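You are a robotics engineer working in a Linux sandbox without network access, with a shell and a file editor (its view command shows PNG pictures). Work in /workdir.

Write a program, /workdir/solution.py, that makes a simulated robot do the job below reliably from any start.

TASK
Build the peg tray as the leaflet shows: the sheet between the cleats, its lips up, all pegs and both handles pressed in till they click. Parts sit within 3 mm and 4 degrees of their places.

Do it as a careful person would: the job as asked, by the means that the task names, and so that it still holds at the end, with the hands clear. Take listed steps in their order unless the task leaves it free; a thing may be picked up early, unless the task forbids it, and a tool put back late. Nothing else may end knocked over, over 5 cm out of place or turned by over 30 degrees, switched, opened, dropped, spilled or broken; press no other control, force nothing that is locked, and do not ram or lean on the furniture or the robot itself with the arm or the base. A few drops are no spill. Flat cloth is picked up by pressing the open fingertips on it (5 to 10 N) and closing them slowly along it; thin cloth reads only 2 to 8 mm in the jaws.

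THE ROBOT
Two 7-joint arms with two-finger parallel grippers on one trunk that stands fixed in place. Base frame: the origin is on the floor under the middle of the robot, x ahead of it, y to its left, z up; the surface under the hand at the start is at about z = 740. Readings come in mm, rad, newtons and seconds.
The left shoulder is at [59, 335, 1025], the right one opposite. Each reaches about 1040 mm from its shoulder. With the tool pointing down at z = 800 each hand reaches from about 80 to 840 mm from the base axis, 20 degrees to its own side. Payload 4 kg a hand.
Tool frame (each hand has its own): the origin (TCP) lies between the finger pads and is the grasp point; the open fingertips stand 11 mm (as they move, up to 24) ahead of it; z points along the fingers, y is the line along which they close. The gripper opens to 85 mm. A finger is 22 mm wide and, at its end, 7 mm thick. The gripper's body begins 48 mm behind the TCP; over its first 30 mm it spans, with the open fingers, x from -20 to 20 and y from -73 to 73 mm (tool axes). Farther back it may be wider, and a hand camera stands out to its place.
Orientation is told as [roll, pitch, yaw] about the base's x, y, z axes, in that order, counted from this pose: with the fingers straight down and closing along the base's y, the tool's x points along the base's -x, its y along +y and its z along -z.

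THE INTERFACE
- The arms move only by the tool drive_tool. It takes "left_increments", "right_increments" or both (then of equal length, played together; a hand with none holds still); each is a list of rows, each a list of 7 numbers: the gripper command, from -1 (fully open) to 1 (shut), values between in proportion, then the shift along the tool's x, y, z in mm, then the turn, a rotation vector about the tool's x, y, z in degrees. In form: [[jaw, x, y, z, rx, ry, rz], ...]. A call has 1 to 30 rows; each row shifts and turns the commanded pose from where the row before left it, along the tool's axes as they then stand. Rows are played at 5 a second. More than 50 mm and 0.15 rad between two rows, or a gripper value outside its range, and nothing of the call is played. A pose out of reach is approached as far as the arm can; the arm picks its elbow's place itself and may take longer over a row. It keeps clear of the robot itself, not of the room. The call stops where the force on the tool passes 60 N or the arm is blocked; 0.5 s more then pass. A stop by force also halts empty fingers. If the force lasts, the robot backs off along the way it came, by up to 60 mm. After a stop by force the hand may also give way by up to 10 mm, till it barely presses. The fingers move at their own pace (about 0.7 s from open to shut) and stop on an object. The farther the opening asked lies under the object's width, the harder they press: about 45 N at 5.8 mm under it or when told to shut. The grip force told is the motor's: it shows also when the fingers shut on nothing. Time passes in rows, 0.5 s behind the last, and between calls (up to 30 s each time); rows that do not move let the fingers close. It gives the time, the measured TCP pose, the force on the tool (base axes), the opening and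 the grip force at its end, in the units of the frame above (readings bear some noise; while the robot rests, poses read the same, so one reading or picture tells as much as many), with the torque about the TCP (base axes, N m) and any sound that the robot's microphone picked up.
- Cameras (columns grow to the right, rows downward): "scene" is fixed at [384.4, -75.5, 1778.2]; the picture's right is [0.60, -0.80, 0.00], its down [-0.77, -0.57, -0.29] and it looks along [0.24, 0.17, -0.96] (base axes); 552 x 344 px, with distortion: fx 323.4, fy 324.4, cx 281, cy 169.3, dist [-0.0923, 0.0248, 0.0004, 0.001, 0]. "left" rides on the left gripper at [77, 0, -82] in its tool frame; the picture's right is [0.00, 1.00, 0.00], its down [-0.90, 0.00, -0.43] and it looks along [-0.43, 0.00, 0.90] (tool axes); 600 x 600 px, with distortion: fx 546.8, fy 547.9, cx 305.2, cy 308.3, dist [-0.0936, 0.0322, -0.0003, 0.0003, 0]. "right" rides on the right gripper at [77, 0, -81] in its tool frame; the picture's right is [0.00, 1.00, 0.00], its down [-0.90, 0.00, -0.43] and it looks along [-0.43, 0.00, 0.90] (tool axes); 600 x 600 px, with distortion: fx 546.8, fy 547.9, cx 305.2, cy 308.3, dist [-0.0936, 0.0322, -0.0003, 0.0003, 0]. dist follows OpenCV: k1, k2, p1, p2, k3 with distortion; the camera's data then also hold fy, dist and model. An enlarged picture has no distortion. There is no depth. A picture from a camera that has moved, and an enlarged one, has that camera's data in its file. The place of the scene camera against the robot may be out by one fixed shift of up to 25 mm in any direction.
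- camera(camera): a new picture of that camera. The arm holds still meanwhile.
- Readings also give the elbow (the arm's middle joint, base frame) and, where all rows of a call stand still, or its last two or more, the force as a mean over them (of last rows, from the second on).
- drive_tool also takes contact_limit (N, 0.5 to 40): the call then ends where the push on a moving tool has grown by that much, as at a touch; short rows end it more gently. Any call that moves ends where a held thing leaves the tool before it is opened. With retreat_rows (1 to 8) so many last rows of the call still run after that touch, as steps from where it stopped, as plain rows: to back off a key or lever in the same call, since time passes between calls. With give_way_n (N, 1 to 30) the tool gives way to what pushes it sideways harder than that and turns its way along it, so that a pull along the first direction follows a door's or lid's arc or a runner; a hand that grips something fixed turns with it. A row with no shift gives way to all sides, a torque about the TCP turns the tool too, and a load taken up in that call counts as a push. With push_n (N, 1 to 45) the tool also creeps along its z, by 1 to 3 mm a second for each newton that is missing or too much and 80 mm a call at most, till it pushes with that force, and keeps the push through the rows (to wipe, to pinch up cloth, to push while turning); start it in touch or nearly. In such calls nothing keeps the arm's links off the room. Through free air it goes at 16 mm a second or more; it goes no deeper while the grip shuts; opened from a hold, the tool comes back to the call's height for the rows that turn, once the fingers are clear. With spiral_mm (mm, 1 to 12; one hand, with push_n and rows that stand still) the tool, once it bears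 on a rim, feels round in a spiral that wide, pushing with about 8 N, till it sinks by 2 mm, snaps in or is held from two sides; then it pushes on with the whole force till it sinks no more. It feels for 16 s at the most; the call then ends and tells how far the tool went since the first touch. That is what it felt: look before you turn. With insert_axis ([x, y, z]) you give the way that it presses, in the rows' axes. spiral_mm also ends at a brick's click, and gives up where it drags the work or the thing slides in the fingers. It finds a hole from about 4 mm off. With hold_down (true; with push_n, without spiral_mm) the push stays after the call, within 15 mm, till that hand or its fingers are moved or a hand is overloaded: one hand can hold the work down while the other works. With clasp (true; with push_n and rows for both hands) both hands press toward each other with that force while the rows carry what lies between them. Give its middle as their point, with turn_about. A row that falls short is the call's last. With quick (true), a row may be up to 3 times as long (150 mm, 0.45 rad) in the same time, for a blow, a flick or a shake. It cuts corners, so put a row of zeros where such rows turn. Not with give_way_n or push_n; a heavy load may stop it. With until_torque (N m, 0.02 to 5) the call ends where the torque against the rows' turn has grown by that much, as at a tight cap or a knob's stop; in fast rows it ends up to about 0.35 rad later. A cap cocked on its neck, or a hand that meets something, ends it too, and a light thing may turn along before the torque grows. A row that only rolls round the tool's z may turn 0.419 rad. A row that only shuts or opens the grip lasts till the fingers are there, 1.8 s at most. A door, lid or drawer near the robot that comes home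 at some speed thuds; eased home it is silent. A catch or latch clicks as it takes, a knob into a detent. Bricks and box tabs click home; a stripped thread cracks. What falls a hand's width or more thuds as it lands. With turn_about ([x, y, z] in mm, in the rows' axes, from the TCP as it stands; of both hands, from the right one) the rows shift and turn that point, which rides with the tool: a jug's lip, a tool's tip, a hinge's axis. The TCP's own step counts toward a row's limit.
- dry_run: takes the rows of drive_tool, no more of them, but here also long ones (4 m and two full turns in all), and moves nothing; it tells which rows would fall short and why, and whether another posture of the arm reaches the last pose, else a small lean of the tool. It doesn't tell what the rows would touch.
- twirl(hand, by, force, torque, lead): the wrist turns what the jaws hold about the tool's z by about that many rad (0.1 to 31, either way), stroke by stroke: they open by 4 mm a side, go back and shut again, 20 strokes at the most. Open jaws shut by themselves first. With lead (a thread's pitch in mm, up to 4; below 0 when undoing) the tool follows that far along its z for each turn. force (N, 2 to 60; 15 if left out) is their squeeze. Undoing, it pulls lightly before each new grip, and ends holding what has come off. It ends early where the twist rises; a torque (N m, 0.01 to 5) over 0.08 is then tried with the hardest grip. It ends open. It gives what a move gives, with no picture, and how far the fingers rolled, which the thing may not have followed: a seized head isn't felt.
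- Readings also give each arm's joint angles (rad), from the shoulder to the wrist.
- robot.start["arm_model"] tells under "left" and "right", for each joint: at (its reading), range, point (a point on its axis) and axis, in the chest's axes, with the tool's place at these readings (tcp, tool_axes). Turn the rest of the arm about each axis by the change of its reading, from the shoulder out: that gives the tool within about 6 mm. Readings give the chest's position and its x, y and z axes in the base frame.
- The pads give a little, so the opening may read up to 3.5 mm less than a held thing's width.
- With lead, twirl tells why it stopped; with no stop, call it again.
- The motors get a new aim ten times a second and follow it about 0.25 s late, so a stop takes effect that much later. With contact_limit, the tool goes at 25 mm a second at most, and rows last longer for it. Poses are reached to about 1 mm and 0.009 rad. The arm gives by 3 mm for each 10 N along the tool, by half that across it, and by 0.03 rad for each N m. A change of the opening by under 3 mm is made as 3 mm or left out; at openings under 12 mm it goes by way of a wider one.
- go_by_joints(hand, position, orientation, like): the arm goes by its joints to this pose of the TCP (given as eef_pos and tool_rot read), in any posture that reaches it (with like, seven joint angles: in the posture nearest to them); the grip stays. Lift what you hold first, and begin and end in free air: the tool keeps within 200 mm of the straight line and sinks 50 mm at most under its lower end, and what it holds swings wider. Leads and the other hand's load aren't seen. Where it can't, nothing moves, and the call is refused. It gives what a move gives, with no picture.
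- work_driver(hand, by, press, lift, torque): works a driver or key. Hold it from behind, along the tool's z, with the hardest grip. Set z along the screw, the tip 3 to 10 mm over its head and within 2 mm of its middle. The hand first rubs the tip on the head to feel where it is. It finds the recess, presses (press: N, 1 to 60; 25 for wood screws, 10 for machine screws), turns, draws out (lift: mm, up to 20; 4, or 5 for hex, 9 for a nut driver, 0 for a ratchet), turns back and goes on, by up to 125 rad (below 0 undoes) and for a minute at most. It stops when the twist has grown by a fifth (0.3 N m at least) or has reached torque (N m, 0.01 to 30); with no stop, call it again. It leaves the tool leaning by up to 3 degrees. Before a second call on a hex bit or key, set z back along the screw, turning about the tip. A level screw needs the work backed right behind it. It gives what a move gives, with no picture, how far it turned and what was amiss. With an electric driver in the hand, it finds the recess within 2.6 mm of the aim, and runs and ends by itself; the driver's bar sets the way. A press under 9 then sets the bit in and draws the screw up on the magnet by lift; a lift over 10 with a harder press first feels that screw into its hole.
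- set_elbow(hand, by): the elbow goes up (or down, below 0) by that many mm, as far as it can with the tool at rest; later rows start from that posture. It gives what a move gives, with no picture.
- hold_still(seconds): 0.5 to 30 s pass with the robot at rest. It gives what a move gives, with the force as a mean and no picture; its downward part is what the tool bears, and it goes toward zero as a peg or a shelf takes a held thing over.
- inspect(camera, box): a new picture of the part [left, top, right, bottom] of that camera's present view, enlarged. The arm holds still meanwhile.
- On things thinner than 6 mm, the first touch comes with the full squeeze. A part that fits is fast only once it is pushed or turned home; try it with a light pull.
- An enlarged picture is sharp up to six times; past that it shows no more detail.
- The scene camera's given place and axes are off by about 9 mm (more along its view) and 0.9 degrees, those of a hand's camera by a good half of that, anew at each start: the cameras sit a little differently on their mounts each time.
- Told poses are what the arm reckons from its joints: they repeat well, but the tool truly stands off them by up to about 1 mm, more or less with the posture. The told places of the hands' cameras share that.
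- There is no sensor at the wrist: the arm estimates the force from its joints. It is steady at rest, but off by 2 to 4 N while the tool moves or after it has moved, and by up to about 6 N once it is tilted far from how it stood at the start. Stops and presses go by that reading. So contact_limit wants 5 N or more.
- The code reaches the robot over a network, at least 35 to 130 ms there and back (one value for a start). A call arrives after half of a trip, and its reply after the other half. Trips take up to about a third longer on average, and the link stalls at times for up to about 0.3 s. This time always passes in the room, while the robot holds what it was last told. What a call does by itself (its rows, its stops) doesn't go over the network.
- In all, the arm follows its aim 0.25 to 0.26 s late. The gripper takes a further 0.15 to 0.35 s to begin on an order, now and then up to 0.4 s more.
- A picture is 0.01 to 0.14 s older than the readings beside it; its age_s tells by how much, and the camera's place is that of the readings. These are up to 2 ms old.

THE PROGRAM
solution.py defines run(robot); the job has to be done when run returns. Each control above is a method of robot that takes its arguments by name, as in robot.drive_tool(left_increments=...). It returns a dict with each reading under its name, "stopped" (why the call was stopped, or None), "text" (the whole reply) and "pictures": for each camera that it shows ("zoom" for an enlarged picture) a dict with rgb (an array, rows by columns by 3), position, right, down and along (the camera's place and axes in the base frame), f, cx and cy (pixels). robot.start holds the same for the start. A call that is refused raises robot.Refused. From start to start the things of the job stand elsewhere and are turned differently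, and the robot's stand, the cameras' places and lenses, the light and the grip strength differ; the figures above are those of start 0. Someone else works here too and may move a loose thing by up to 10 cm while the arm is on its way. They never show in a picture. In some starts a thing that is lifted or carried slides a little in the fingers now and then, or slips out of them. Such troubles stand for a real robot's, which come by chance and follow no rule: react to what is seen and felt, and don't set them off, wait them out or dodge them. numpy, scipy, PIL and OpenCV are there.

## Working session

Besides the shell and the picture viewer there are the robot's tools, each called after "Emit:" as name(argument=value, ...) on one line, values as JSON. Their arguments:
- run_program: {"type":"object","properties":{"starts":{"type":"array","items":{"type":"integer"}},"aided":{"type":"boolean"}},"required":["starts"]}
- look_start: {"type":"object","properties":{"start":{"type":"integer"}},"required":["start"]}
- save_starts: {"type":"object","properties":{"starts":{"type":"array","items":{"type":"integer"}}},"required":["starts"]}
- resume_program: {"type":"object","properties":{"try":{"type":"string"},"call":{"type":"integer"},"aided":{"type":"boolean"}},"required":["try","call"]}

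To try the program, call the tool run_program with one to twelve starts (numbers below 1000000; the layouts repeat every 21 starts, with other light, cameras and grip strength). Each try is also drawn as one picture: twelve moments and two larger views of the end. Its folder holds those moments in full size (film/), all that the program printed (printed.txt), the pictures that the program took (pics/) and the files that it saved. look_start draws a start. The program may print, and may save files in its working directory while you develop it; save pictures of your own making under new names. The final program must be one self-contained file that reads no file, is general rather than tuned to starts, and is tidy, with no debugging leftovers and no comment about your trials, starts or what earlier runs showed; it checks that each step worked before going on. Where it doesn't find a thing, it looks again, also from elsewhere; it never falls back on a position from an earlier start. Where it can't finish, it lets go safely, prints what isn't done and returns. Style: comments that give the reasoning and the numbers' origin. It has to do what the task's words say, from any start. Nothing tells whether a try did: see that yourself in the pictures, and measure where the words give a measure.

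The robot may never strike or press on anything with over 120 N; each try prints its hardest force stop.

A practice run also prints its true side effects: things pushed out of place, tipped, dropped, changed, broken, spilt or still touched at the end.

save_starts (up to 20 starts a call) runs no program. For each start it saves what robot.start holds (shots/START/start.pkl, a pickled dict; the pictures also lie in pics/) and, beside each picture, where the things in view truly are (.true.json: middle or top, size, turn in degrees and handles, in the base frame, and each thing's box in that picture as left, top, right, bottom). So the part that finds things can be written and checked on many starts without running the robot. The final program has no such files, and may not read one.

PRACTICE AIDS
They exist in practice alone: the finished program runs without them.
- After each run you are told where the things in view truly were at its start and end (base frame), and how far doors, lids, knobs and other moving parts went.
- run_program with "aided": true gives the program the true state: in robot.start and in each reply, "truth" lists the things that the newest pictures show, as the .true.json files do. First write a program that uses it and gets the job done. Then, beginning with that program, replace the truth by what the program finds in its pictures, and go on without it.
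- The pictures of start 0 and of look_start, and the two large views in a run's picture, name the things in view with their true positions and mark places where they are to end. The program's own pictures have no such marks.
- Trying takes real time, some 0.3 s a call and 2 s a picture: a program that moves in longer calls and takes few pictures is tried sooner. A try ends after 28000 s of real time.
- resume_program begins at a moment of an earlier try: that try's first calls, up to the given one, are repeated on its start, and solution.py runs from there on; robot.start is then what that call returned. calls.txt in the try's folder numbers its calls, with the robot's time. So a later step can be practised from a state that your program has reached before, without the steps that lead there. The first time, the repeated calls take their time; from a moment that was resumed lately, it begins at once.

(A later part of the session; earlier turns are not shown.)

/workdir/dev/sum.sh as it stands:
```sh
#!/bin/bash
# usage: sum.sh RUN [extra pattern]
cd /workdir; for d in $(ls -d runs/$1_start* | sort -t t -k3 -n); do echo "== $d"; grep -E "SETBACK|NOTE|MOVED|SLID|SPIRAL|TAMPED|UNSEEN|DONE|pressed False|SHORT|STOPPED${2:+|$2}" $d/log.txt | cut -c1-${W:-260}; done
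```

Emit:
run_program(starts=[2,3,6,9,10,8,11,14], aided=true)

```text
start 2: the program ran to its end; ended at 1078 s after 437 calls; force stops 0; side effects: none; picture: runs/032_start2/film.png
truly, at the start (base frame, mm): tray board middle [705.0, 181.0, 750.0], turned 1.0 degrees; facing sheet middle [738.0, 419.0, 749.0], turned -179.0 degrees; locating peg middle [555.0, -102.0, 761.0], turned -90.0 degrees; locating peg middle [555.0, -150.0, 761.0], turned -90.0 degrees; locating peg middle [555.0, -198.0, 761.0], turned -90.0 degrees; locating peg middle [605.0, -102.0, 761.0], turned -90.0 degrees; locating peg middle [605.0, -150.0, 761.0], turned -90.0 degrees; locating peg middle [605.0, -198.0, 761.0], turned -90.0 degrees; carrying handle middle [740.0, -115.0, 775.0], turned -90.0 degrees; carrying handle middle [740.0, -185.0, 775.0], turned -90.0 degrees
truly, at the end (base frame, mm): tray board middle [705.0, 181.0, 750.0], turned 1.0 degrees; facing sheet middle [705.0, 182.0, 765.0], turned -179.0 degrees; locating peg middle [555.0, -102.0, 761.0], turned -90.0 degrees; locating peg middle [555.0, -150.0, 761.0], turned -90.0 degrees; locating peg middle [555.0, -198.0, 761.0], turned -90.0 degrees; locating peg middle [704.0, 230.0, 762.0], turned 157.0 degrees; locating peg middle [605.0, -150.0, 761.0], turned -90.0 degrees; locating peg middle [605.0, -198.0, 761.0], turned -90.0 degrees; carrying handle middle [548.0, 177.0, 775.0], turned -179.0 degrees; carrying handle middle [862.0, 185.0, 775.0], turned 1.0 degrees; leaflet middle [1019.0, 227.0, 873.0], turned -98.0 degrees
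part 3: induced
part 6: induced
part 7: induced

start 3: the program ran to its end; ended at 1133 s after 447 calls; force stops 0; side effects: none; picture: runs/032_start3/film.png
truly, at the start (base frame, mm): tray board middle [693.0, 244.0, 750.0], turned 170.0 degrees; facing sheet middle [705.0, 599.0, 749.0], turned -128.0 degrees; locating peg middle [555.0, -52.0, 761.0], turned -90.0 degrees; locating peg middle [555.0, -100.0, 761.0], turned -90.0 degrees; locating peg middle [555.0, -148.0, 761.0], turned -90.0 degrees; locating peg middle [605.0, -52.0, 761.0], turned -90.0 degrees; locating peg middle [605.0, -100.0, 761.0], turned -90.0 degrees; locating peg middle [605.0, -148.0, 761.0], turned -90.0 degrees; carrying handle middle [740.0, -65.0, 775.0], turned -90.0 degrees; carrying handle middle [740.0, -135.0, 775.0], turned -90.0 degrees
truly, at the end (base frame, mm): tray board middle [693.0, 244.0, 750.0], turned 171.0 degrees; facing sheet middle [693.0, 243.0, 765.0], turned 170.0 degrees; locating peg middle [555.0, -52.0, 761.0], turned -90.0 degrees; locating peg middle [555.0, -100.0, 761.0], turned -90.0 degrees; locating peg middle [555.0, -148.0, 761.0], turned -90.0 degrees; locating peg middle [800.0, 276.0, 762.0], turned -94.0 degrees; locating peg middle [605.0, -100.0, 761.0], turned -90.0 degrees; locating peg middle [605.0, -148.0, 761.0], turned -90.0 degrees; carrying handle middle [538.0, 269.0, 775.0], turned 171.0 degrees; carrying handle middle [848.0, 218.0, 775.0], turned -9.0 degrees; leaflet middle [1009.0, 79.0, 873.0], turned -89.0 degrees
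part 0: induced
part 6: induced
part 6: the left arm can't reach there
part 7: induced

start 6: the program ran to its end; ended at 1378 s after 474 calls; force stops 0; side effects: none; picture: runs/032_start6/film.png
truly, at the start (base frame, mm): tray board middle [679.0, 174.0, 750.0], turned 145.0 degrees; facing sheet middle [732.0, 572.0, 749.0], turned -170.0 degrees; locating peg middle [555.0, -52.0, 761.0], turned -90.0 degrees; locating peg middle [555.0, -100.0, 761.0], turned -90.0 degrees; locating peg middle [555.0, -148.0, 761.0], turned -90.0 degrees; locating peg middle [605.0, -52.0, 761.0], turned -90.0 degrees; locating peg middle [605.0, -100.0, 761.0], turned -90.0 degrees; locating peg middle [605.0, -148.0, 761.0], turned -90.0 degrees; carrying handle middle [740.0, -65.0, 775.0], turned -90.0 degrees; carrying handle middle [740.0, -135.0, 775.0], turned -90.0 degrees
truly, at the end (base frame, mm): tray board middle [679.0, 174.0, 750.0], turned 145.0 degrees; facing sheet middle [679.0, 174.0, 765.0], turned 146.0 degrees; locating peg middle [555.0, -52.0, 761.0], turned -90.0 degrees; locating peg middle [555.0, -100.0, 761.0], turned -90.0 degrees; locating peg middle [555.0, -148.0, 761.0], turned -90.0 degrees; locating peg middle [569.0, 191.0, 762.0], turned -27.0 degrees; locating peg middle [605.0, -100.0, 761.0], turned -90.0 degrees; locating peg middle [605.0, -148.0, 761.0], turned -90.0 degrees; carrying handle middle [808.0, 85.0, 775.0], turned -35.0 degrees; carrying handle middle [652.0, 218.0, 764.0], turned 145.0 degrees
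part 5: induced
part 6: induced
part 7: induced
part 7: it can't be reached
part 7: it can't be reached
not done: part 7

start 9: the program ran to its end; ended at 1341 s after 507 calls; force stops 0; side effects: none; picture: runs/032_start9/film.png
truly, at the start (base frame, mm): tray board middle [639.0, 195.0, 750.0], turned -81.0 degrees; facing sheet middle [694.0, 549.0, 749.0], turned 9.0 degrees; locating peg middle [555.0, -52.0, 761.0], turned -90.0 degrees; locating peg middle [555.0, -100.0, 761.0], turned -90.0 degrees; locating peg middle [555.0, -148.0, 761.0], turned -90.0 degrees; locating peg middle [605.0, -52.0, 761.0], turned -90.0 degrees; locating peg middle [605.0, -100.0, 761.0], turned -90.0 degrees; locating peg middle [605.0, -148.0, 761.0], turned -90.0 degrees; carrying handle middle [740.0, -65.0, 775.0], turned -90.0 degrees; carrying handle middle [740.0, -135.0, 775.0], turned -90.0 degrees
truly, at the end (base frame, mm): tray board middle [638.0, 195.0, 750.0], turned -81.0 degrees; facing sheet middle [638.0, 195.0, 765.0], turned 99.0 degrees; locating peg middle [555.0, -52.0, 761.0], turned -90.0 degrees; locating peg middle [555.0, -100.0, 761.0], turned -90.0 degrees; locating peg middle [555.0, -148.0, 761.0], turned -90.0 degrees; locating peg middle [703.0, 104.0, 761.0], turned -93.0 degrees; locating peg middle [605.0, -100.0, 761.0], turned -90.0 degrees; locating peg middle [605.0, -148.0, 761.0], turned -90.0 degrees; carrying handle middle [664.0, 40.0, 775.0], turned 99.0 degrees; carrying handle middle [613.0, 350.0, 775.0], turned 99.0 degrees; leaflet middle [999.0, 278.0, 873.0], turned -101.0 degrees
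part 0: induced
part 6: induced
part 6: the jaws shut to 0.0 mm instead of 9.8
part 7: induced

start 10: the program ran to its end; ended at 1087 s after 435 calls; force stops 0; side effects: none; picture: runs/032_start10/film.png
truly, at the start (base frame, mm): tray board middle [682.0, 126.0, 750.0], turned 10.0 degrees; facing sheet middle [687.0, 440.0, 749.0], turned 16.0 degrees; locating peg middle [555.0, -102.0, 761.0], turned -90.0 degrees; locating peg middle [555.0, -150.0, 761.0], turned -90.0 degrees; locating peg middle [555.0, -198.0, 761.0], turned -90.0 degrees; locating peg middle [605.0, -102.0, 761.0], turned -90.0 degrees; locating peg middle [605.0, -150.0, 761.0], turned -90.0 degrees; locating peg middle [605.0, -198.0, 761.0], turned -90.0 degrees; carrying handle middle [740.0, -115.0, 775.0], turned -90.0 degrees; carrying handle middle [740.0, -185.0, 775.0], turned -90.0 degrees
truly, at the end (base frame, mm): tray board middle [682.0, 126.0, 750.0], turned 10.0 degrees; facing sheet middle [682.0, 126.0, 765.0], turned 10.0 degrees; locating peg middle [555.0, -102.0, 761.0], turned -90.0 degrees; locating peg middle [555.0, -150.0, 761.0], turned -90.0 degrees; locating peg middle [555.0, -198.0, 761.0], turned -90.0 degrees; locating peg middle [690.0, 78.0, 761.0], turned -94.0 degrees; locating peg middle [605.0, -150.0, 761.0], turned -90.0 degrees; locating peg middle [605.0, -198.0, 761.0], turned -90.0 degrees; carrying handle middle [837.0, 152.0, 775.0], turned -170.0 degrees; carrying handle middle [527.0, 100.0, 775.0], turned -170.0 degrees
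part 2: induced
part 6: induced
part 7: induced

start 8: the program ran to its end; ended at 1006 s after 396 calls; force stops 0; side effects: none; picture: runs/032_start8/film.png
truly, at the start (base frame, mm): tray board middle [738.0, 173.0, 750.0], turned -22.0 degrees; facing sheet middle [758.0, 534.0, 749.0], turned -41.0 degrees; locating peg middle [605.0, -102.0, 761.0], turned -90.0 degrees; locating peg middle [605.0, -150.0, 761.0], turned -90.0 degrees; locating peg middle [605.0, -198.0, 761.0], turned -90.0 degrees; locating peg middle [655.0, -102.0, 761.0], turned -90.0 degrees; locating peg middle [655.0, -150.0, 761.0], turned -90.0 degrees; locating peg middle [655.0, -198.0, 761.0], turned -90.0 degrees; carrying handle middle [790.0, -115.0, 775.0], turned -90.0 degrees; carrying handle middle [790.0, -185.0, 775.0], turned -90.0 degrees
truly, at the end (base frame, mm): tray board middle [737.0, 173.0, 750.0], turned -22.0 degrees; facing sheet middle [737.0, 173.0, 765.0], turned 158.0 degrees; locating peg middle [605.0, -102.0, 761.0], turned -90.0 degrees; locating peg middle [605.0, -150.0, 761.0], turned -90.0 degrees; locating peg middle [605.0, -198.0, 761.0], turned -90.0 degrees; locating peg middle [719.0, 128.0, 762.0], turned -60.0 degrees; locating peg middle [655.0, -150.0, 761.0], turned -90.0 degrees; locating peg middle [655.0, -198.0, 761.0], turned -90.0 degrees; carrying handle middle [592.0, 232.0, 775.0], turned -22.0 degrees; carrying handle middle [883.0, 114.0, 775.0], turned -22.0 degrees; leaflet middle [1093.0, 130.0, 873.0], turned -84.0 degrees
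sheet: the jaws shut to 0.0 mm instead of 2.0
part 3: induced
part 6: induced
part 7: induced

start 11: the program ran to its end; ended at 985 s after 410 calls; force stops 0; side effects: none; picture: runs/032_start11/film.png
truly, at the start (base frame, mm): tray board middle [743.0, 156.0, 750.0], turned 15.0 degrees; facing sheet middle [771.0, 458.0, 749.0], turned 21.0 degrees; locating peg middle [605.0, -102.0, 761.0], turned -90.0 degrees; locating peg middle [605.0, -150.0, 761.0], turned -90.0 degrees; locating peg middle [605.0, -198.0, 761.0], turned -90.0 degrees; locating peg middle [655.0, -102.0, 761.0], turned -90.0 degrees; locating peg middle [655.0, -150.0, 761.0], turned -90.0 degrees; locating peg middle [655.0, -198.0, 761.0], turned -90.0 degrees; carrying handle middle [790.0, -115.0, 775.0], turned -90.0 degrees; carrying handle middle [790.0, -185.0, 775.0], turned -90.0 degrees
truly, at the end (base frame, mm): tray board middle [743.0, 156.0, 750.0], turned 15.0 degrees; facing sheet middle [743.0, 156.0, 765.0], turned 15.0 degrees; locating peg middle [605.0, -102.0, 761.0], turned -90.0 degrees; locating peg middle [605.0, -150.0, 761.0], turned -90.0 degrees; locating peg middle [605.0, -198.0, 761.0], turned -90.0 degrees; locating peg middle [828.0, 229.0, 762.0], turned 1.0 degrees; locating peg middle [655.0, -150.0, 761.0], turned -90.0 degrees; locating peg middle [655.0, -198.0, 761.0], turned -90.0 degrees; carrying handle middle [895.0, 196.0, 775.0], turned 15.0 degrees; carrying handle middle [591.0, 116.0, 775.0], turned -165.0 degrees
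part 5: induced
part 6: induced
part 7: induced

start 14: the program ran to its end; ended at 1712 s after 595 calls; force stops 0; side effects: none; picture: runs/032_start14/film.png
truly, at the start (base frame, mm): tray board middle [694.0, 180.0, 750.0], turned 7.0 degrees; facing sheet middle [692.0, 449.0, 749.0], turned 175.0 degrees; locating peg middle [555.0, -2.0, 761.0], turned -90.0 degrees; locating peg middle [555.0, -50.0, 761.0], turned -90.0 degrees; locating peg middle [555.0, -98.0, 761.0], turned -90.0 degrees; locating peg middle [605.0, -2.0, 761.0], turned -90.0 degrees; locating peg middle [605.0, -50.0, 761.0], turned -90.0 degrees; locating peg middle [605.0, -98.0, 761.0], turned -90.0 degrees; carrying handle middle [740.0, -15.0, 775.0], turned -90.0 degrees; carrying handle middle [740.0, -85.0, 775.0], turned -90.0 degrees
truly, at the end (base frame, mm): tray board middle [695.0, 181.0, 750.0], turned 7.0 degrees; facing sheet middle [696.0, 181.0, 765.0], turned -173.0 degrees; locating peg middle [555.0, -2.0, 761.0], turned -90.0 degrees; locating peg middle [555.0, -50.0, 761.0], turned -90.0 degrees; locating peg middle [701.0, 132.0, 761.0], turned -58.0 degrees; locating peg middle [605.0, -50.0, 761.0], turned -90.0 degrees; locating peg middle [605.0, -98.0, 761.0], turned -90.0 degrees; carrying handle middle [851.0, 200.0, 775.0], turned -173.0 degrees; carrying handle middle [539.0, 162.0, 775.0], turned 7.0 degrees
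part 2: induced
part 2: the jaws shut to 0.0 mm instead of 25.8
part 2: the jaws shut to 24.1 mm instead of 34.0
part 2: the jaws shut to 24.8 mm instead of 34.0
part 2: it slipped out of the jaws
part 6: induced
part 7: induced
```

```bash
cd /workdir; sed -n '/PART 2/,/PART 6/p' runs/032_start14/log.txt | grep -vE "^   view|REFUSED|lifts" | cut -c1-230; echo; sed -n '/PART 7/,$p' runs/032_start6/log.txt | grep -vE "^   view|REFUSED|lifts" | cut -c1-230 | uniq | head -30
```

```text
PART 2 74 149.40
plan left stop 0 cost 0.37 true True hold <[ 0.   0.  24.3] y0.0 t0.0> pick <[603.9  -2.5 782.3] y146.0 t0.0> put <[699.7 131.9 782.3] y166.6 t0.0> goal tilt 0.00
refit <[604.8  -1.7 758. ] y146.0 t0.0> 0.95
grasped 26.00 37.80 [-0.5  0.6  2.4]
INDUCED peg 6 16 <[640.3  48.2 793.8] y153.8 t0.1>
SETBACK part 2 induced 89
hints 0.88 [629.83  33.64] 0.88 [630.63  32.95] 0.87 [630.68  38.37] 0.82 [ 578.53 -127.36] 0.74 [ 736.97 -101.26] 0.65 [581.33  22.9 ]
studied peg <[632.4  36.5 753.4] y0.2 t2.2> tilt 2.25 mark 0.89 3
   #1 true-found [-0.39 -0.61 -0.94] tilt 0 
plan left stop 0 cost 0.48 true True hold <[ 0.   0.  24.3] y0.0 t0.0> pick <[632.3  37.4 777.7] y110.2 t2.2> put <[699.9 131.4 782.3] y166.6 t0.0> goal tilt 0.00
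refit <[631.7  36.3 753.4] y110.2 t2.2> 0.93
SETBACK part 2 the jaws shut to 0.0 mm instead of 25.8 129
hints 0.89 [706.96  19.38] 0.89 [707.67  19.41] 0.86 [705.67  20.88] 0.74 [ 578.55 -128.88] 0.71 [736.92 -99.96] 0.62 [380.65  27.14]
studied peg <[713.8  18.3 753.9] y164.5 t89.7> tilt 90.25 mark 0.84 3
   #2 true-found [-0.39 -0.15 -0.92] tilt 90 
plan left stop 19 cost 6.14 true False hold <[ -5.2 -19.6   8.3] y-11.5 t75.5> pick <[706.2  22.4 774.1] y79.8 t15.6> put <[658.2 513.7 772.7] y-174.2 t18.0> goal tilt 58.00
refit <[712.9  18.6 753.9] y-125.5 t89.7> 0.87
SETBACK part 2 the jaws shut to 24.1 mm instead of 34.0 167
hints 0.89 [708.84  19.47] 0.89 [709.78  18.09] 0.87 [709.69  20.83] 0.81 [ 580.56 -127.49] 0.72 [ 736.78 -100.02] 0.63 [474.59  72.2 ]
studied peg <[716.9  18.3 753.5] y168.1 t89.8> tilt 90.19 mark 0.84 3
   #3 true-found [-0.54 -0.27 -0.47] tilt 90 
plan left stop 19 cost 6.14 true False hold <[-10.  -17.7   7.8] y-23.2 t77.0> pick <[709.9  22.5 773.7] y81.5 t13.9> put <[659.8 514.1 772.5] y-172.7 t19.1> goal tilt 58.00
refit <[716.2  18.5 753.5] y-141.9 t89.8> 0.89
SETBACK part 2 the jaws shut to 24.8 mm instead of 34.0 205
hints 0.89 [711.86  19.  ] 0.89 [711.38  19.92] 0.87 [709.78  20.17] 0.76 [ 578.49 -128.6 ] 0.73 [ 736.87 -100.7 ] 0.71 [ 432.62 -126.51]
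studied peg <[717.9  17.9 753.3] y162.4 t89.9> tilt 90.12 mark 0.85 3
   #4 true-found [-0.57  0.06 -0.26] tilt 90 
plan left stop 19 cost 6.19 true False hold <[-10.  -17.7   7.8] y-23.2 t77.0> pick <[711.6  23.8 773.2] y81.2 t16.0> put <[659.8 514.1 772.5] y-172.7 t19.1> goal tilt 58.00
refit <[716.9  17.8 753.3] y-147.6 t89.9> 0.87
grasped 33.10 37.70 [1.3 2.4 1.2]
      NOTE [245 drive_tool 729.7] stopped in row 10 (left hand): the held thing left the tool; the commanded pose is now the measured one
SETBACK part 2 it slipped out of the jaws 245
hints 0.86 [720.18  21.38] 0.86 [719.48  21.09] 0.84 [720.24  20.71] 0.74 [ 580.59 -126.76] 0.73 [ 736.91 -100.15] 0.69 [ 432.65 -128.85]
studied peg <[725.6  16.8 757.7] y132.1 t53.8> tilt 126.18 mark 0.81 3
   #5 true-found [-0.84  0.01 -0.68] tilt 126 
plan left stop 19 cost 6.41 true True hold <[-19.    0.   -0.2] y0.0 t85.0> pick <[723.2  28.4 772.8] y122.6 t34.7> put <[660.  520.2 767.2] y-90.0 t37.0> goal tilt 58.00
refit <[724.9  17.1 758. ] y112.1 t53.8> 0.79
grasped 25.20 37.90 [2.4 3.1 0.2]
studied peg <[659.9 509.2 751.1] y-91.0 t59.2> tilt 59.24 mark 0.81 3
   #6 true-found [ 0.12 -0.17  0.14] tilt 59 
plan left stop 0 cost 2.11 true True hold <[ 0.   0.  24.3] y0.0 t0.0> pick <[659.8 488.3 763.5] y-91.0 t59.2> put <[700.  132.2 782.3] y166.6 t0.0> goal tilt 0.00
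refit <[659.4 508.9 751.1] y-91.0 t59.2> 0.89
grasped 25.20 37.90 [-0.3 -0.3  1.1]
watched 2 mark 0.68 in seat <[ 0.5  0.1 25. ] y0.3 t1.2> slid <[-0.3  0.1 -2.2] y-0.0 t1.2> 
   #7 true-found [-1.33  0.1  -0.51] tilt 1 1.18 
pressed True 13.4/1,0,1 11.0/1,0,2 9.4/-1,1,5 6.6/-0,-0,5 6.1/-1,0,8 5.4/-2,1,11 4.5/-3,0,15 3.9/-2,1,17 0.1/-3,1,16* at <[0.1 0.4 0.1] y0.2 t0.5>
DONE part 2 1027.60
PART 6 344 1027.60

PART 7 362 910.50
plan right stop 0 cost 0.98 true True hold <[ 3.2  0.  54. ] y0.0 t18.0> pick <[ 735.4 -135.5  810. ] y-179.9 t18.0> put <[546.9 261.2 810. ] y-124.5 t18.0> goal tilt 0.00
refit <[ 736.2 -135.4  756. ] y179.9 t0.0> 0.60
grasped 9.60 21.00 [ 0.4 -2.8  0.5]
INDUCED handle 30 37 <[611.  242.4 796. ] y-124.6 t0.0>
SETBACK part 7 induced 381
hints 1.12 [667.62 199.73] 1.08 [673.75 198.55] 1.03 [671.74 188.68] 0.99 [823.13  77.42] 0.98 [681.55 281.31] 0.92 [763.14 225.6 ]
studied handle <[636.7 228.  763.8] y-126.6 t87.5> tilt 92.54 mark 0.57 3
   #9 true-found [-0.25  0.92  1.07] tilt 92 
studied handle <[805.1 101.3 814.3] y-124.6 t39.2> tilt 140.83 mark 0.41 3
   #10 true-found [ -6.97  -9.55 -24.55] tilt 0 WRONG
studied handle <[700.3 302.  739.6] y145.6 t42.1> tilt 42.12 mark 0.41 3
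   #11 true-found [-41.11 -73.44  10.26] tilt 92 WRONG
studied handle <[738.1 203.6 803. ] y-34.5 t44.4> tilt 135.58 mark 0.39 3
   #12 true-found [-93.62   3.36 -25.42] tilt 92 WRONG
SETBACK part 7 it can't be reached 431
hints 1.12 [667.63 200.67] 1.07 [673.7  198.41] 1.05 [671.73 189.33] 0.99 [823.03  77.21] 0.97 [679.56 282.26] 0.91 [767.12 222.56]
studied handle <[634.9 228.8 761.2] y56.1 t88.4> tilt 88.41 mark 0.58 3
   #13 true-found [1.49 0.07 2.27] tilt 92 WRONG
studied handle <[841.9  58.9 744.6] y55.4 t37.0> tilt 37.00 mark 0.40 3
   #14 true-found [-24.47  19.7   15.27] tilt 0 WRONG
studied handle <[683.4 276.3 729. ] y145.6 t1.6> tilt 1.59 mark 0.46 3
   #15 true-found [-31.72 -58.73  16.03] tilt 92 WRONG
studied handle <[737.7 203.1 802.5] y-34.5 t45.5> tilt 134.47 mark 0.39 3
   #16 true-found [-93.29   3.68 -25.17] tilt 92 WRONG
SETBACK part 7 it can't be reached 473
DONE 2 1374.10 {'go_by_joints': [63, 945.2], 'drive_tool': [291, 1561.5], 'camera': [56, 107.7], 'dry_run': [7, 100.0], 'inspect': [51, 106.5], 'hold_still': [6, 80.2]} 478.15
```

```bash
cd /workdir; W=210 dev/sum.sh 032 "WRONG|TOUCHED|NOHOLE|studied.*mark 0.[0-5]" | grep -vE "induced|heard: thud|DONE part" | sed -n '1,/032_start14/p'
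```

```text
== runs/032_start2
TOUCHED [0.5  0.44 1.1 ] [ 0.46 -0.05 -1.19]
pressed False 10.5/-2,2,-2 7.1/-2,2,-2 4.2/-1,2,-1 1.8/-1,2,-0 0.7/-2,2,4 0.6/-4,2,10 at <[0.  0.3 0.6] y0.0 t0.5>
TAMPED right <[549.3 179.2 829.3] y-43.6 t10.0> True 12.9/0,1,-1 10.3/0,1,-0 6.7/0,1,-0 4.7/1,0,-1 1.6/2,0,1 1.4/2,0,4 1.1/2,1,8 1.0/2,0,11 0.2/1,-0,15*
TOUCHED [0.46 0.56 0.77] [-0.43  0.37 -0.89]
pressed False 11.2/2,1,-1 8.4/4,1,-1 5.6/2,1,-2 1.9/2,1,-2 1.7/2,-0,1 1.4/-0,-1,4 0.4/0,-1,6 0.5/1,-1,8 at <[-0.   0.8  0.5] y0.1 t1.0>
TAMPED left <[859.1 186.2 829.1] y-130.7 t26.0> True 12.5/-2,1,0 9.6/-1,1,1 6.4/-2,1,0 3.7/-1,1,2 0.7/-1,1,1 0.6/-1,1,4 0.5/-2,1,6 0.2/-1,0,8 0.0/-2,0,11 -0.1/-1,-0,13 -0.9/-4,0,16*
DONE 3 1077.80 {'go_by_joints': [52, 651.7], 'drive_tool': [294, 1448.2], 'camera': [50, 86.0], 'dry_run': [8, 109.7], 'inspect': [28, 50.1], 'hold_still': [5, 52.7]} 311.05
== runs/032_start3
watched 2 mark 0.66 in seat <[ 1.7  3.8 25.7] y3.6 t6.5> slid <[2.7 3.5 0.2] y3.6 t6.3> SLID
   SHORT l 734.80 <[521.8 275.9 816.7] y-96.5 t48.3> aim-err [0. 0. 0.] F [-0.5, 0.8, -0.3] o 18.50 ['left hand out of reach, approached as far as the arm can: row 2 (row 2: joint 4 at its end (1 is at the shou
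SETBACK part 6 the left arm can't reach there 271
TOUCHED [ 0.26 -0.27  1.14] [-0.01  0.57 -1.06]
NOHOLE
pressed False 11.1/-1,0,1 9.7/-0,2,2 9.6/-4,2,6 9.5/-3,2,9 at <[0.1 0.2 9.5] y0.2 t0.7>
NOHOLE
pressed False 11.7/-1,1,-1 10.4/0,1,4 10.4/0,2,6 at <[-0.6  0.6 10.4] y-0.2 t0.5>
NOHOLE
   #11 true-found [-1.   -4.55  1.41] tilt 0 0.40 WRONG
      NOTE [418 drive_tool 1090.9] stopped in row 2 (left hand): it sank and bears again, or is held from two sides; the commanded pose is now the measured one
   SPIRAL l 1090.90 <[818.4 172.  784.3] y167.9 t56.3> aim-err [0. 0. 0.] F [-0.9, 0.7, 3.8] o 9.60 ['the left tool went since the first touch: [-1.0, 3.1, -11.9]', 'stopped in row 2 (left hand): it sank and be
pressed False 10.8/-1,0,-0 9.3/-2,-0,3 9.3/-2,-0,6 9.2/-4,0,10 -1.0/-3,1,6 -1.0/-3,1,9 -1.2/-2,0,11 at <[-3.3  1.7 -1.2] y-1.5 t2.4>
TAMPED left <[845.4 215.4 829.3] y-68.6 t22.0> True 12.9/-2,0,-0 10.0/-2,1,-0 6.9/-1,-1,-0 3.8/-1,2,1 1.0/-1,1,1 0.8/-1,0,4 0.7/-2,-0,6 0.6/-3,-1,9 0.4/-3,-0,10 0.3/-1,-1,12 -0.6/-2,-0,15*
DONE 3 1132.50 {'go_by_joints': [50, 732.1], 'drive_tool': [300, 1458.9], 'camera': [49, 100.2], 'dry_run': [8, 100.1], 'inspect': [35, 87.8], 'hold_still': [5, 51.9]} 319.39
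== runs/032_start6
TOUCHED [ 0.31 -0.08  1.01] [-0.12  0.37 -0.99]
NOHOLE
pressed False 10.7/2,2,-1 8.4/1,2,-0 8.4/-1,3,3 8.4/-1,3,6 8.6/-1,3,9 at <[-0.3  1.5  8.6] y-0.3 t0.7>
NOHOLE
pressed False 11.0/1,1,-0 8.9/2,2,-1 8.4/1,2,2 8.4/-0,3,6 8.5/0,3,9 at <[-0.4  1.2  8.5] y0.2 t1.0>
NOHOLE
   #8 true-found [ 0.84 -2.02  2.42] tilt 1 0.94 WRONG
      NOTE [334 drive_tool 870.1] stopped in row 2 (left hand): it sank and bears again, or is held from two sides; the commanded pose is now the measured one
   SPIRAL l 870.10 <[762.3  56.1 782.2] y143.4 t57.1> aim-err [0. 0. 0.] F [0.6, 0.3, -1.1] o 9.60 ['the left tool went since the first touch: [1.7, 4.7, -12.6]', 'stopped in row 2 (left hand): it sank and bear
pressed False 10.6/2,2,-2 8.4/3,2,-0 8.4/1,2,3 8.4/0,2,6 -2.5/-1,1,2 -2.4/-3,2,6 at <[-5.5  0.4 -2.4] y-0.6 t2.4>
TAMPED left <[807.   86.3 829.4] y-93.4 t18.0> True 13.1/-0,3,0 10.1/0,2,1 6.8/1,3,0 4.1/1,2,2 1.0/0,2,2 0.7/0,2,4 0.8/-0,2,6 0.7/0,1,8 0.5/0,1,11 0.4/1,1,13 -0.8/-2,2,15*
studied handle <[636.7 228.  763.8] y-126.6 t87.5> tilt 92.54 mark 0.57 3
studied handle <[805.1 101.3 814.3] y-124.6 t39.2> tilt 140.83 mark 0.41 3
   #10 true-found [ -6.97  -9.55 -24.55] tilt 0 WRONG
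studied handle <[700.3 302.  739.6] y145.6 t42.1> tilt 42.12 mark 0.41 3
   #11 true-found [-41.11 -73.44  10.26] tilt 92 WRONG
studied handle <[738.1 203.6 803. ] y-34.5 t44.4> tilt 135.58 mark 0.39 3
   #12 true-found [-93.62   3.36 -25.42] tilt 92 WRONG
SETBACK part 7 it can't be reached 431
studied handle <[634.9 228.8 761.2] y56.1 t88.4> tilt 88.41 mark 0.58 3
   #13 true-found [1.49 0.07 2.27] tilt 92 WRONG
studied handle <[841.9  58.9 744.6] y55.4 t37.0> tilt 37.00 mark 0.40 3
   #14 true-found [-24.47  19.7   15.27] tilt 0 WRONG
studied handle <[683.4 276.3 729. ] y145.6 t1.6> tilt 1.59 mark 0.46 3
   #15 true-found [-31.72 -58.73  16.03] tilt 92 WRONG
studied handle <[737.7 203.1 802.5] y-34.5 t45.5> tilt 134.47 mark 0.39 3
   #16 true-found [-93.29   3.68 -25.17] tilt 92 WRONG
SETBACK part 7 it can't be reached 473
DONE 2 1374.10 {'go_by_joints': [63, 945.2], 'drive_tool': [291, 1561.5], 'camera': [56, 107.7], 'dry_run': [7, 100.0], 'inspect': [51, 106.5], 'hold_still': [6, 80.2]} 478.15
== runs/032_start8
SETBACK sheet the jaws shut to 0.0 mm instead of 2.0 41
      MOVED [42] facing sheet [758. 534. 749.] [750. 598. 749.] -40.00
watched 2 mark 0.60 in seat <[ 0.5 -0.5 26. ] y0.1 t4.8> slid <[-1.3 -0.8 -0.2] y-0.0 t4.7> SLID
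studied handle <[710.7  80.7 759.8] y36.7 t60.7> tilt 60.70 mark 0.59 3
watched 2 mark 0.59 in seat <[ 1.   4.8 27.5] y1.0 t7.1> slid <[1.2 5.  2.1] y1.1 t7.2> SLID
TOUCHED [ 0.45 -0.05  0.75] [-0.05 -0.12 -0.87]
pressed False 10.8/3,0,0 6.4/3,1,-1 4.6/1,0,-1 2.5/1,-1,1 1.2/-1,-0,3 0.4/1,0,4 -0.0/-0,1,7 0.0/-0,0,10 at <[ 0.8 -0.7  0. ] y-0.2 t0.8>
TAMPED left <[874.5 112.3 828.3] y-75.0 t34.0> True 12.7/2,0,-0 9.9/2,-1,-0 6.8/2,1,1 3.8/2,0,0 1.1/2,-0,1 0.3/3,-1,3 0.0/3,0,5 0.1/3,0,7 -0.1/3,0,10 -0.2/3,0,12 -0.9/2,1,13*
DONE 3 1005.80 {'go_by_joints': [42, 665.8], 'drive_tool': [262, 1349.5], 'camera': [54, 96.1], 'dry_run': [7, 51.0], 'inspect': [27, 57.7], 'hold_still': [4, 47.4]} 271.31
== runs/032_start9
TOUCHED [-1.01 -0.6   0.24] [-0.62  0.34 -0.97]
SETBACK part 6 the jaws shut to 0.0 mm instead of 9.8 284
TOUCHED [-0.71  0.36  0.54] [ 0.24 -0.28 -0.89]
NOHOLE
pressed False 10.7/-1,1,-0 7.4/-1,-0,-1 5.1/-2,0,0 2.2/-2,1,0 1.6/-4,2,6 1.1/-4,1,7 at <[-0.1  0.3  1.1] y0.0 t0.5>
TAMPED left <[666.4  38.7 829.3] y-116.0 t10.0> True 13.1/-2,-0,1 10.1/0,-0,1 6.8/0,0,1 3.6/-1,0,0 1.5/-2,1,0 1.1/-1,1,3 1.0/-2,0,8 0.8/-2,1,11 0.7/-1,1,13 -0.2/-2,1,15*
pressed False 11.3/0,-2,1 9.0/1,-1,1 6.2/1,-1,2 2.8/1,-1,1 1.3/0,-1,4 1.0/-4,-2,9 1.0/-3,-2,14 at <[ 0.2 -0.1  1. ] y0.1 t0.8>
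TAMPED left <[615.6 350.3 829.3] y-88.4 t10.0> True 13.0/-1,-0,1 9.9/-1,1,0 7.0/-1,-0,0 4.3/-0,0,1 1.3/-1,-0,1 1.0/-3,-0,5 0.9/-3,-0,10 0.7/-4,-0,14 0.6/-4,-1,16 -0.2/-4,2,21*
DONE 3 1341.20 {'go_by_joints': [57, 861.8], 'drive_tool': [337, 1485.9], 'camera': [58, 100.5], 'dry_run': [10, 109.9], 'inspect': [38, 75.9], 'hold_still': [7, 73.6]} 411.83
== runs/032_start10
watched 1 mark 0.58 in seat <[-3.4 -1.8 26.5] y0.3 t3.6> slid <[-3.8 -0.9 -1.8] y0.0 t3.4> SLID
   #3 true-found [-4.41  0.8   1.96] tilt 0 3.57 WRONG
pressed False 12.6/0,0,-0 10.1/1,-1,0 10.0/-0,-0,4 10.0/-2,0,8 9.9/-2,-0,11 at <[-0.8  0.   9.9] y0.1 t0.3>
watched 2 mark 0.62 in seat <[ 4.1  0.6 30.5] y0.1 t3.9> slid <[4.6 1.2 2.7] y0.0 t3.8> SLID
TOUCHED [ 0.86 -0.44  0.97] [ 0.44 -0.09 -1.3 ]
pressed False 11.0/0,-1,-1 7.7/-0,-1,-1 4.9/0,-1,0 1.8/2,-0,0 1.6/0,-3,4 1.4/1,-2,4 0.8/-0,-3,7 0.7/-0,-4,10 at <[-0.   0.8  0.7] y-0.2 t1.2>
TAMPED left <[835.  155.3 829.3] y-118.1 t22.0> True 13.5/-0,-1,-2 10.2/0,-1,-1 7.3/-1,-1,-2 4.3/-1,-0,-2 1.2/-1,-2,-1 -0.8/-0,-2,0 -0.6/-1,-2,4 -1.0/-0,-3,7 -1.2/-1,-2,10 -1.3/-0,-2,12 -1.3/0,-1,13 -2.3/-2,-1,
DONE 3 1087.40 {'go_by_joints': [56, 636.1], 'drive_tool': [290, 1355.4], 'camera': [46, 82.7], 'dry_run': [8, 96.1], 'inspect': [30, 67.5], 'hold_still': [5, 53.1]} 324.69
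== runs/032_start11
TOUCHED [ 1.02 -0.77  1.04] [-0.79  1.14 -0.9 ]
TOUCHED [-0.69 -0.11  0.21] [-0.29  0.11 -0.67]
NOHOLE
NOHOLE
pressed False 11.7/-1,-1,1 8.5/-0,1,-0 4.8/-2,1,2 2.8/-1,-0,2 1.6/-2,0,4 0.9/-1,-2,6 0.3/-2,-2,8 0.3/-4,-1,10 at <[0.5 0.5 0.3] y0.2 t0.8>
TAMPED left <[889.5 200.4 828.8] y-114.3 t30.0> True 13.3/-1,0,0 10.1/-0,1,2 7.1/-1,-1,0 4.1/-2,-2,1 1.1/-2,-1,2 0.2/-4,0,4 0.0/-3,1,6 -0.1/-3,1,7 -0.2/-2,2,9 -0.2/-1,1,12 -1.0/-4,-0,15*
pressed False 10.1/-1,-1,1 7.2/1,-0,0 4.9/-0,-1,-1 1.8/-0,0,2 1.4/-2,1,5 0.8/-4,0,8 0.8/-4,0,13 at <[-0.  -0.2  0.8] y-0.2 t0.4>
TAMPED left <[594.4 116.3 829.3] y-112.2 t10.0> True 13.9/-0,1,0 10.6/0,-1,1 7.7/-0,0,2 4.3/-1,0,1 1.4/-1,-1,1 0.9/-1,-1,5 0.8/-0,-1,8 0.6/-1,-1,12 -0.1/-2,-0,15*
DONE 3 984.60 {'go_by_joints': [45, 591.3], 'drive_tool': [277, 1217.3], 'camera': [51, 103.0], 'dry_run': [7, 47.6], 'inspect': [26, 60.2], 'hold_still': [4, 41.7]} 266.48
== runs/032_start14
```

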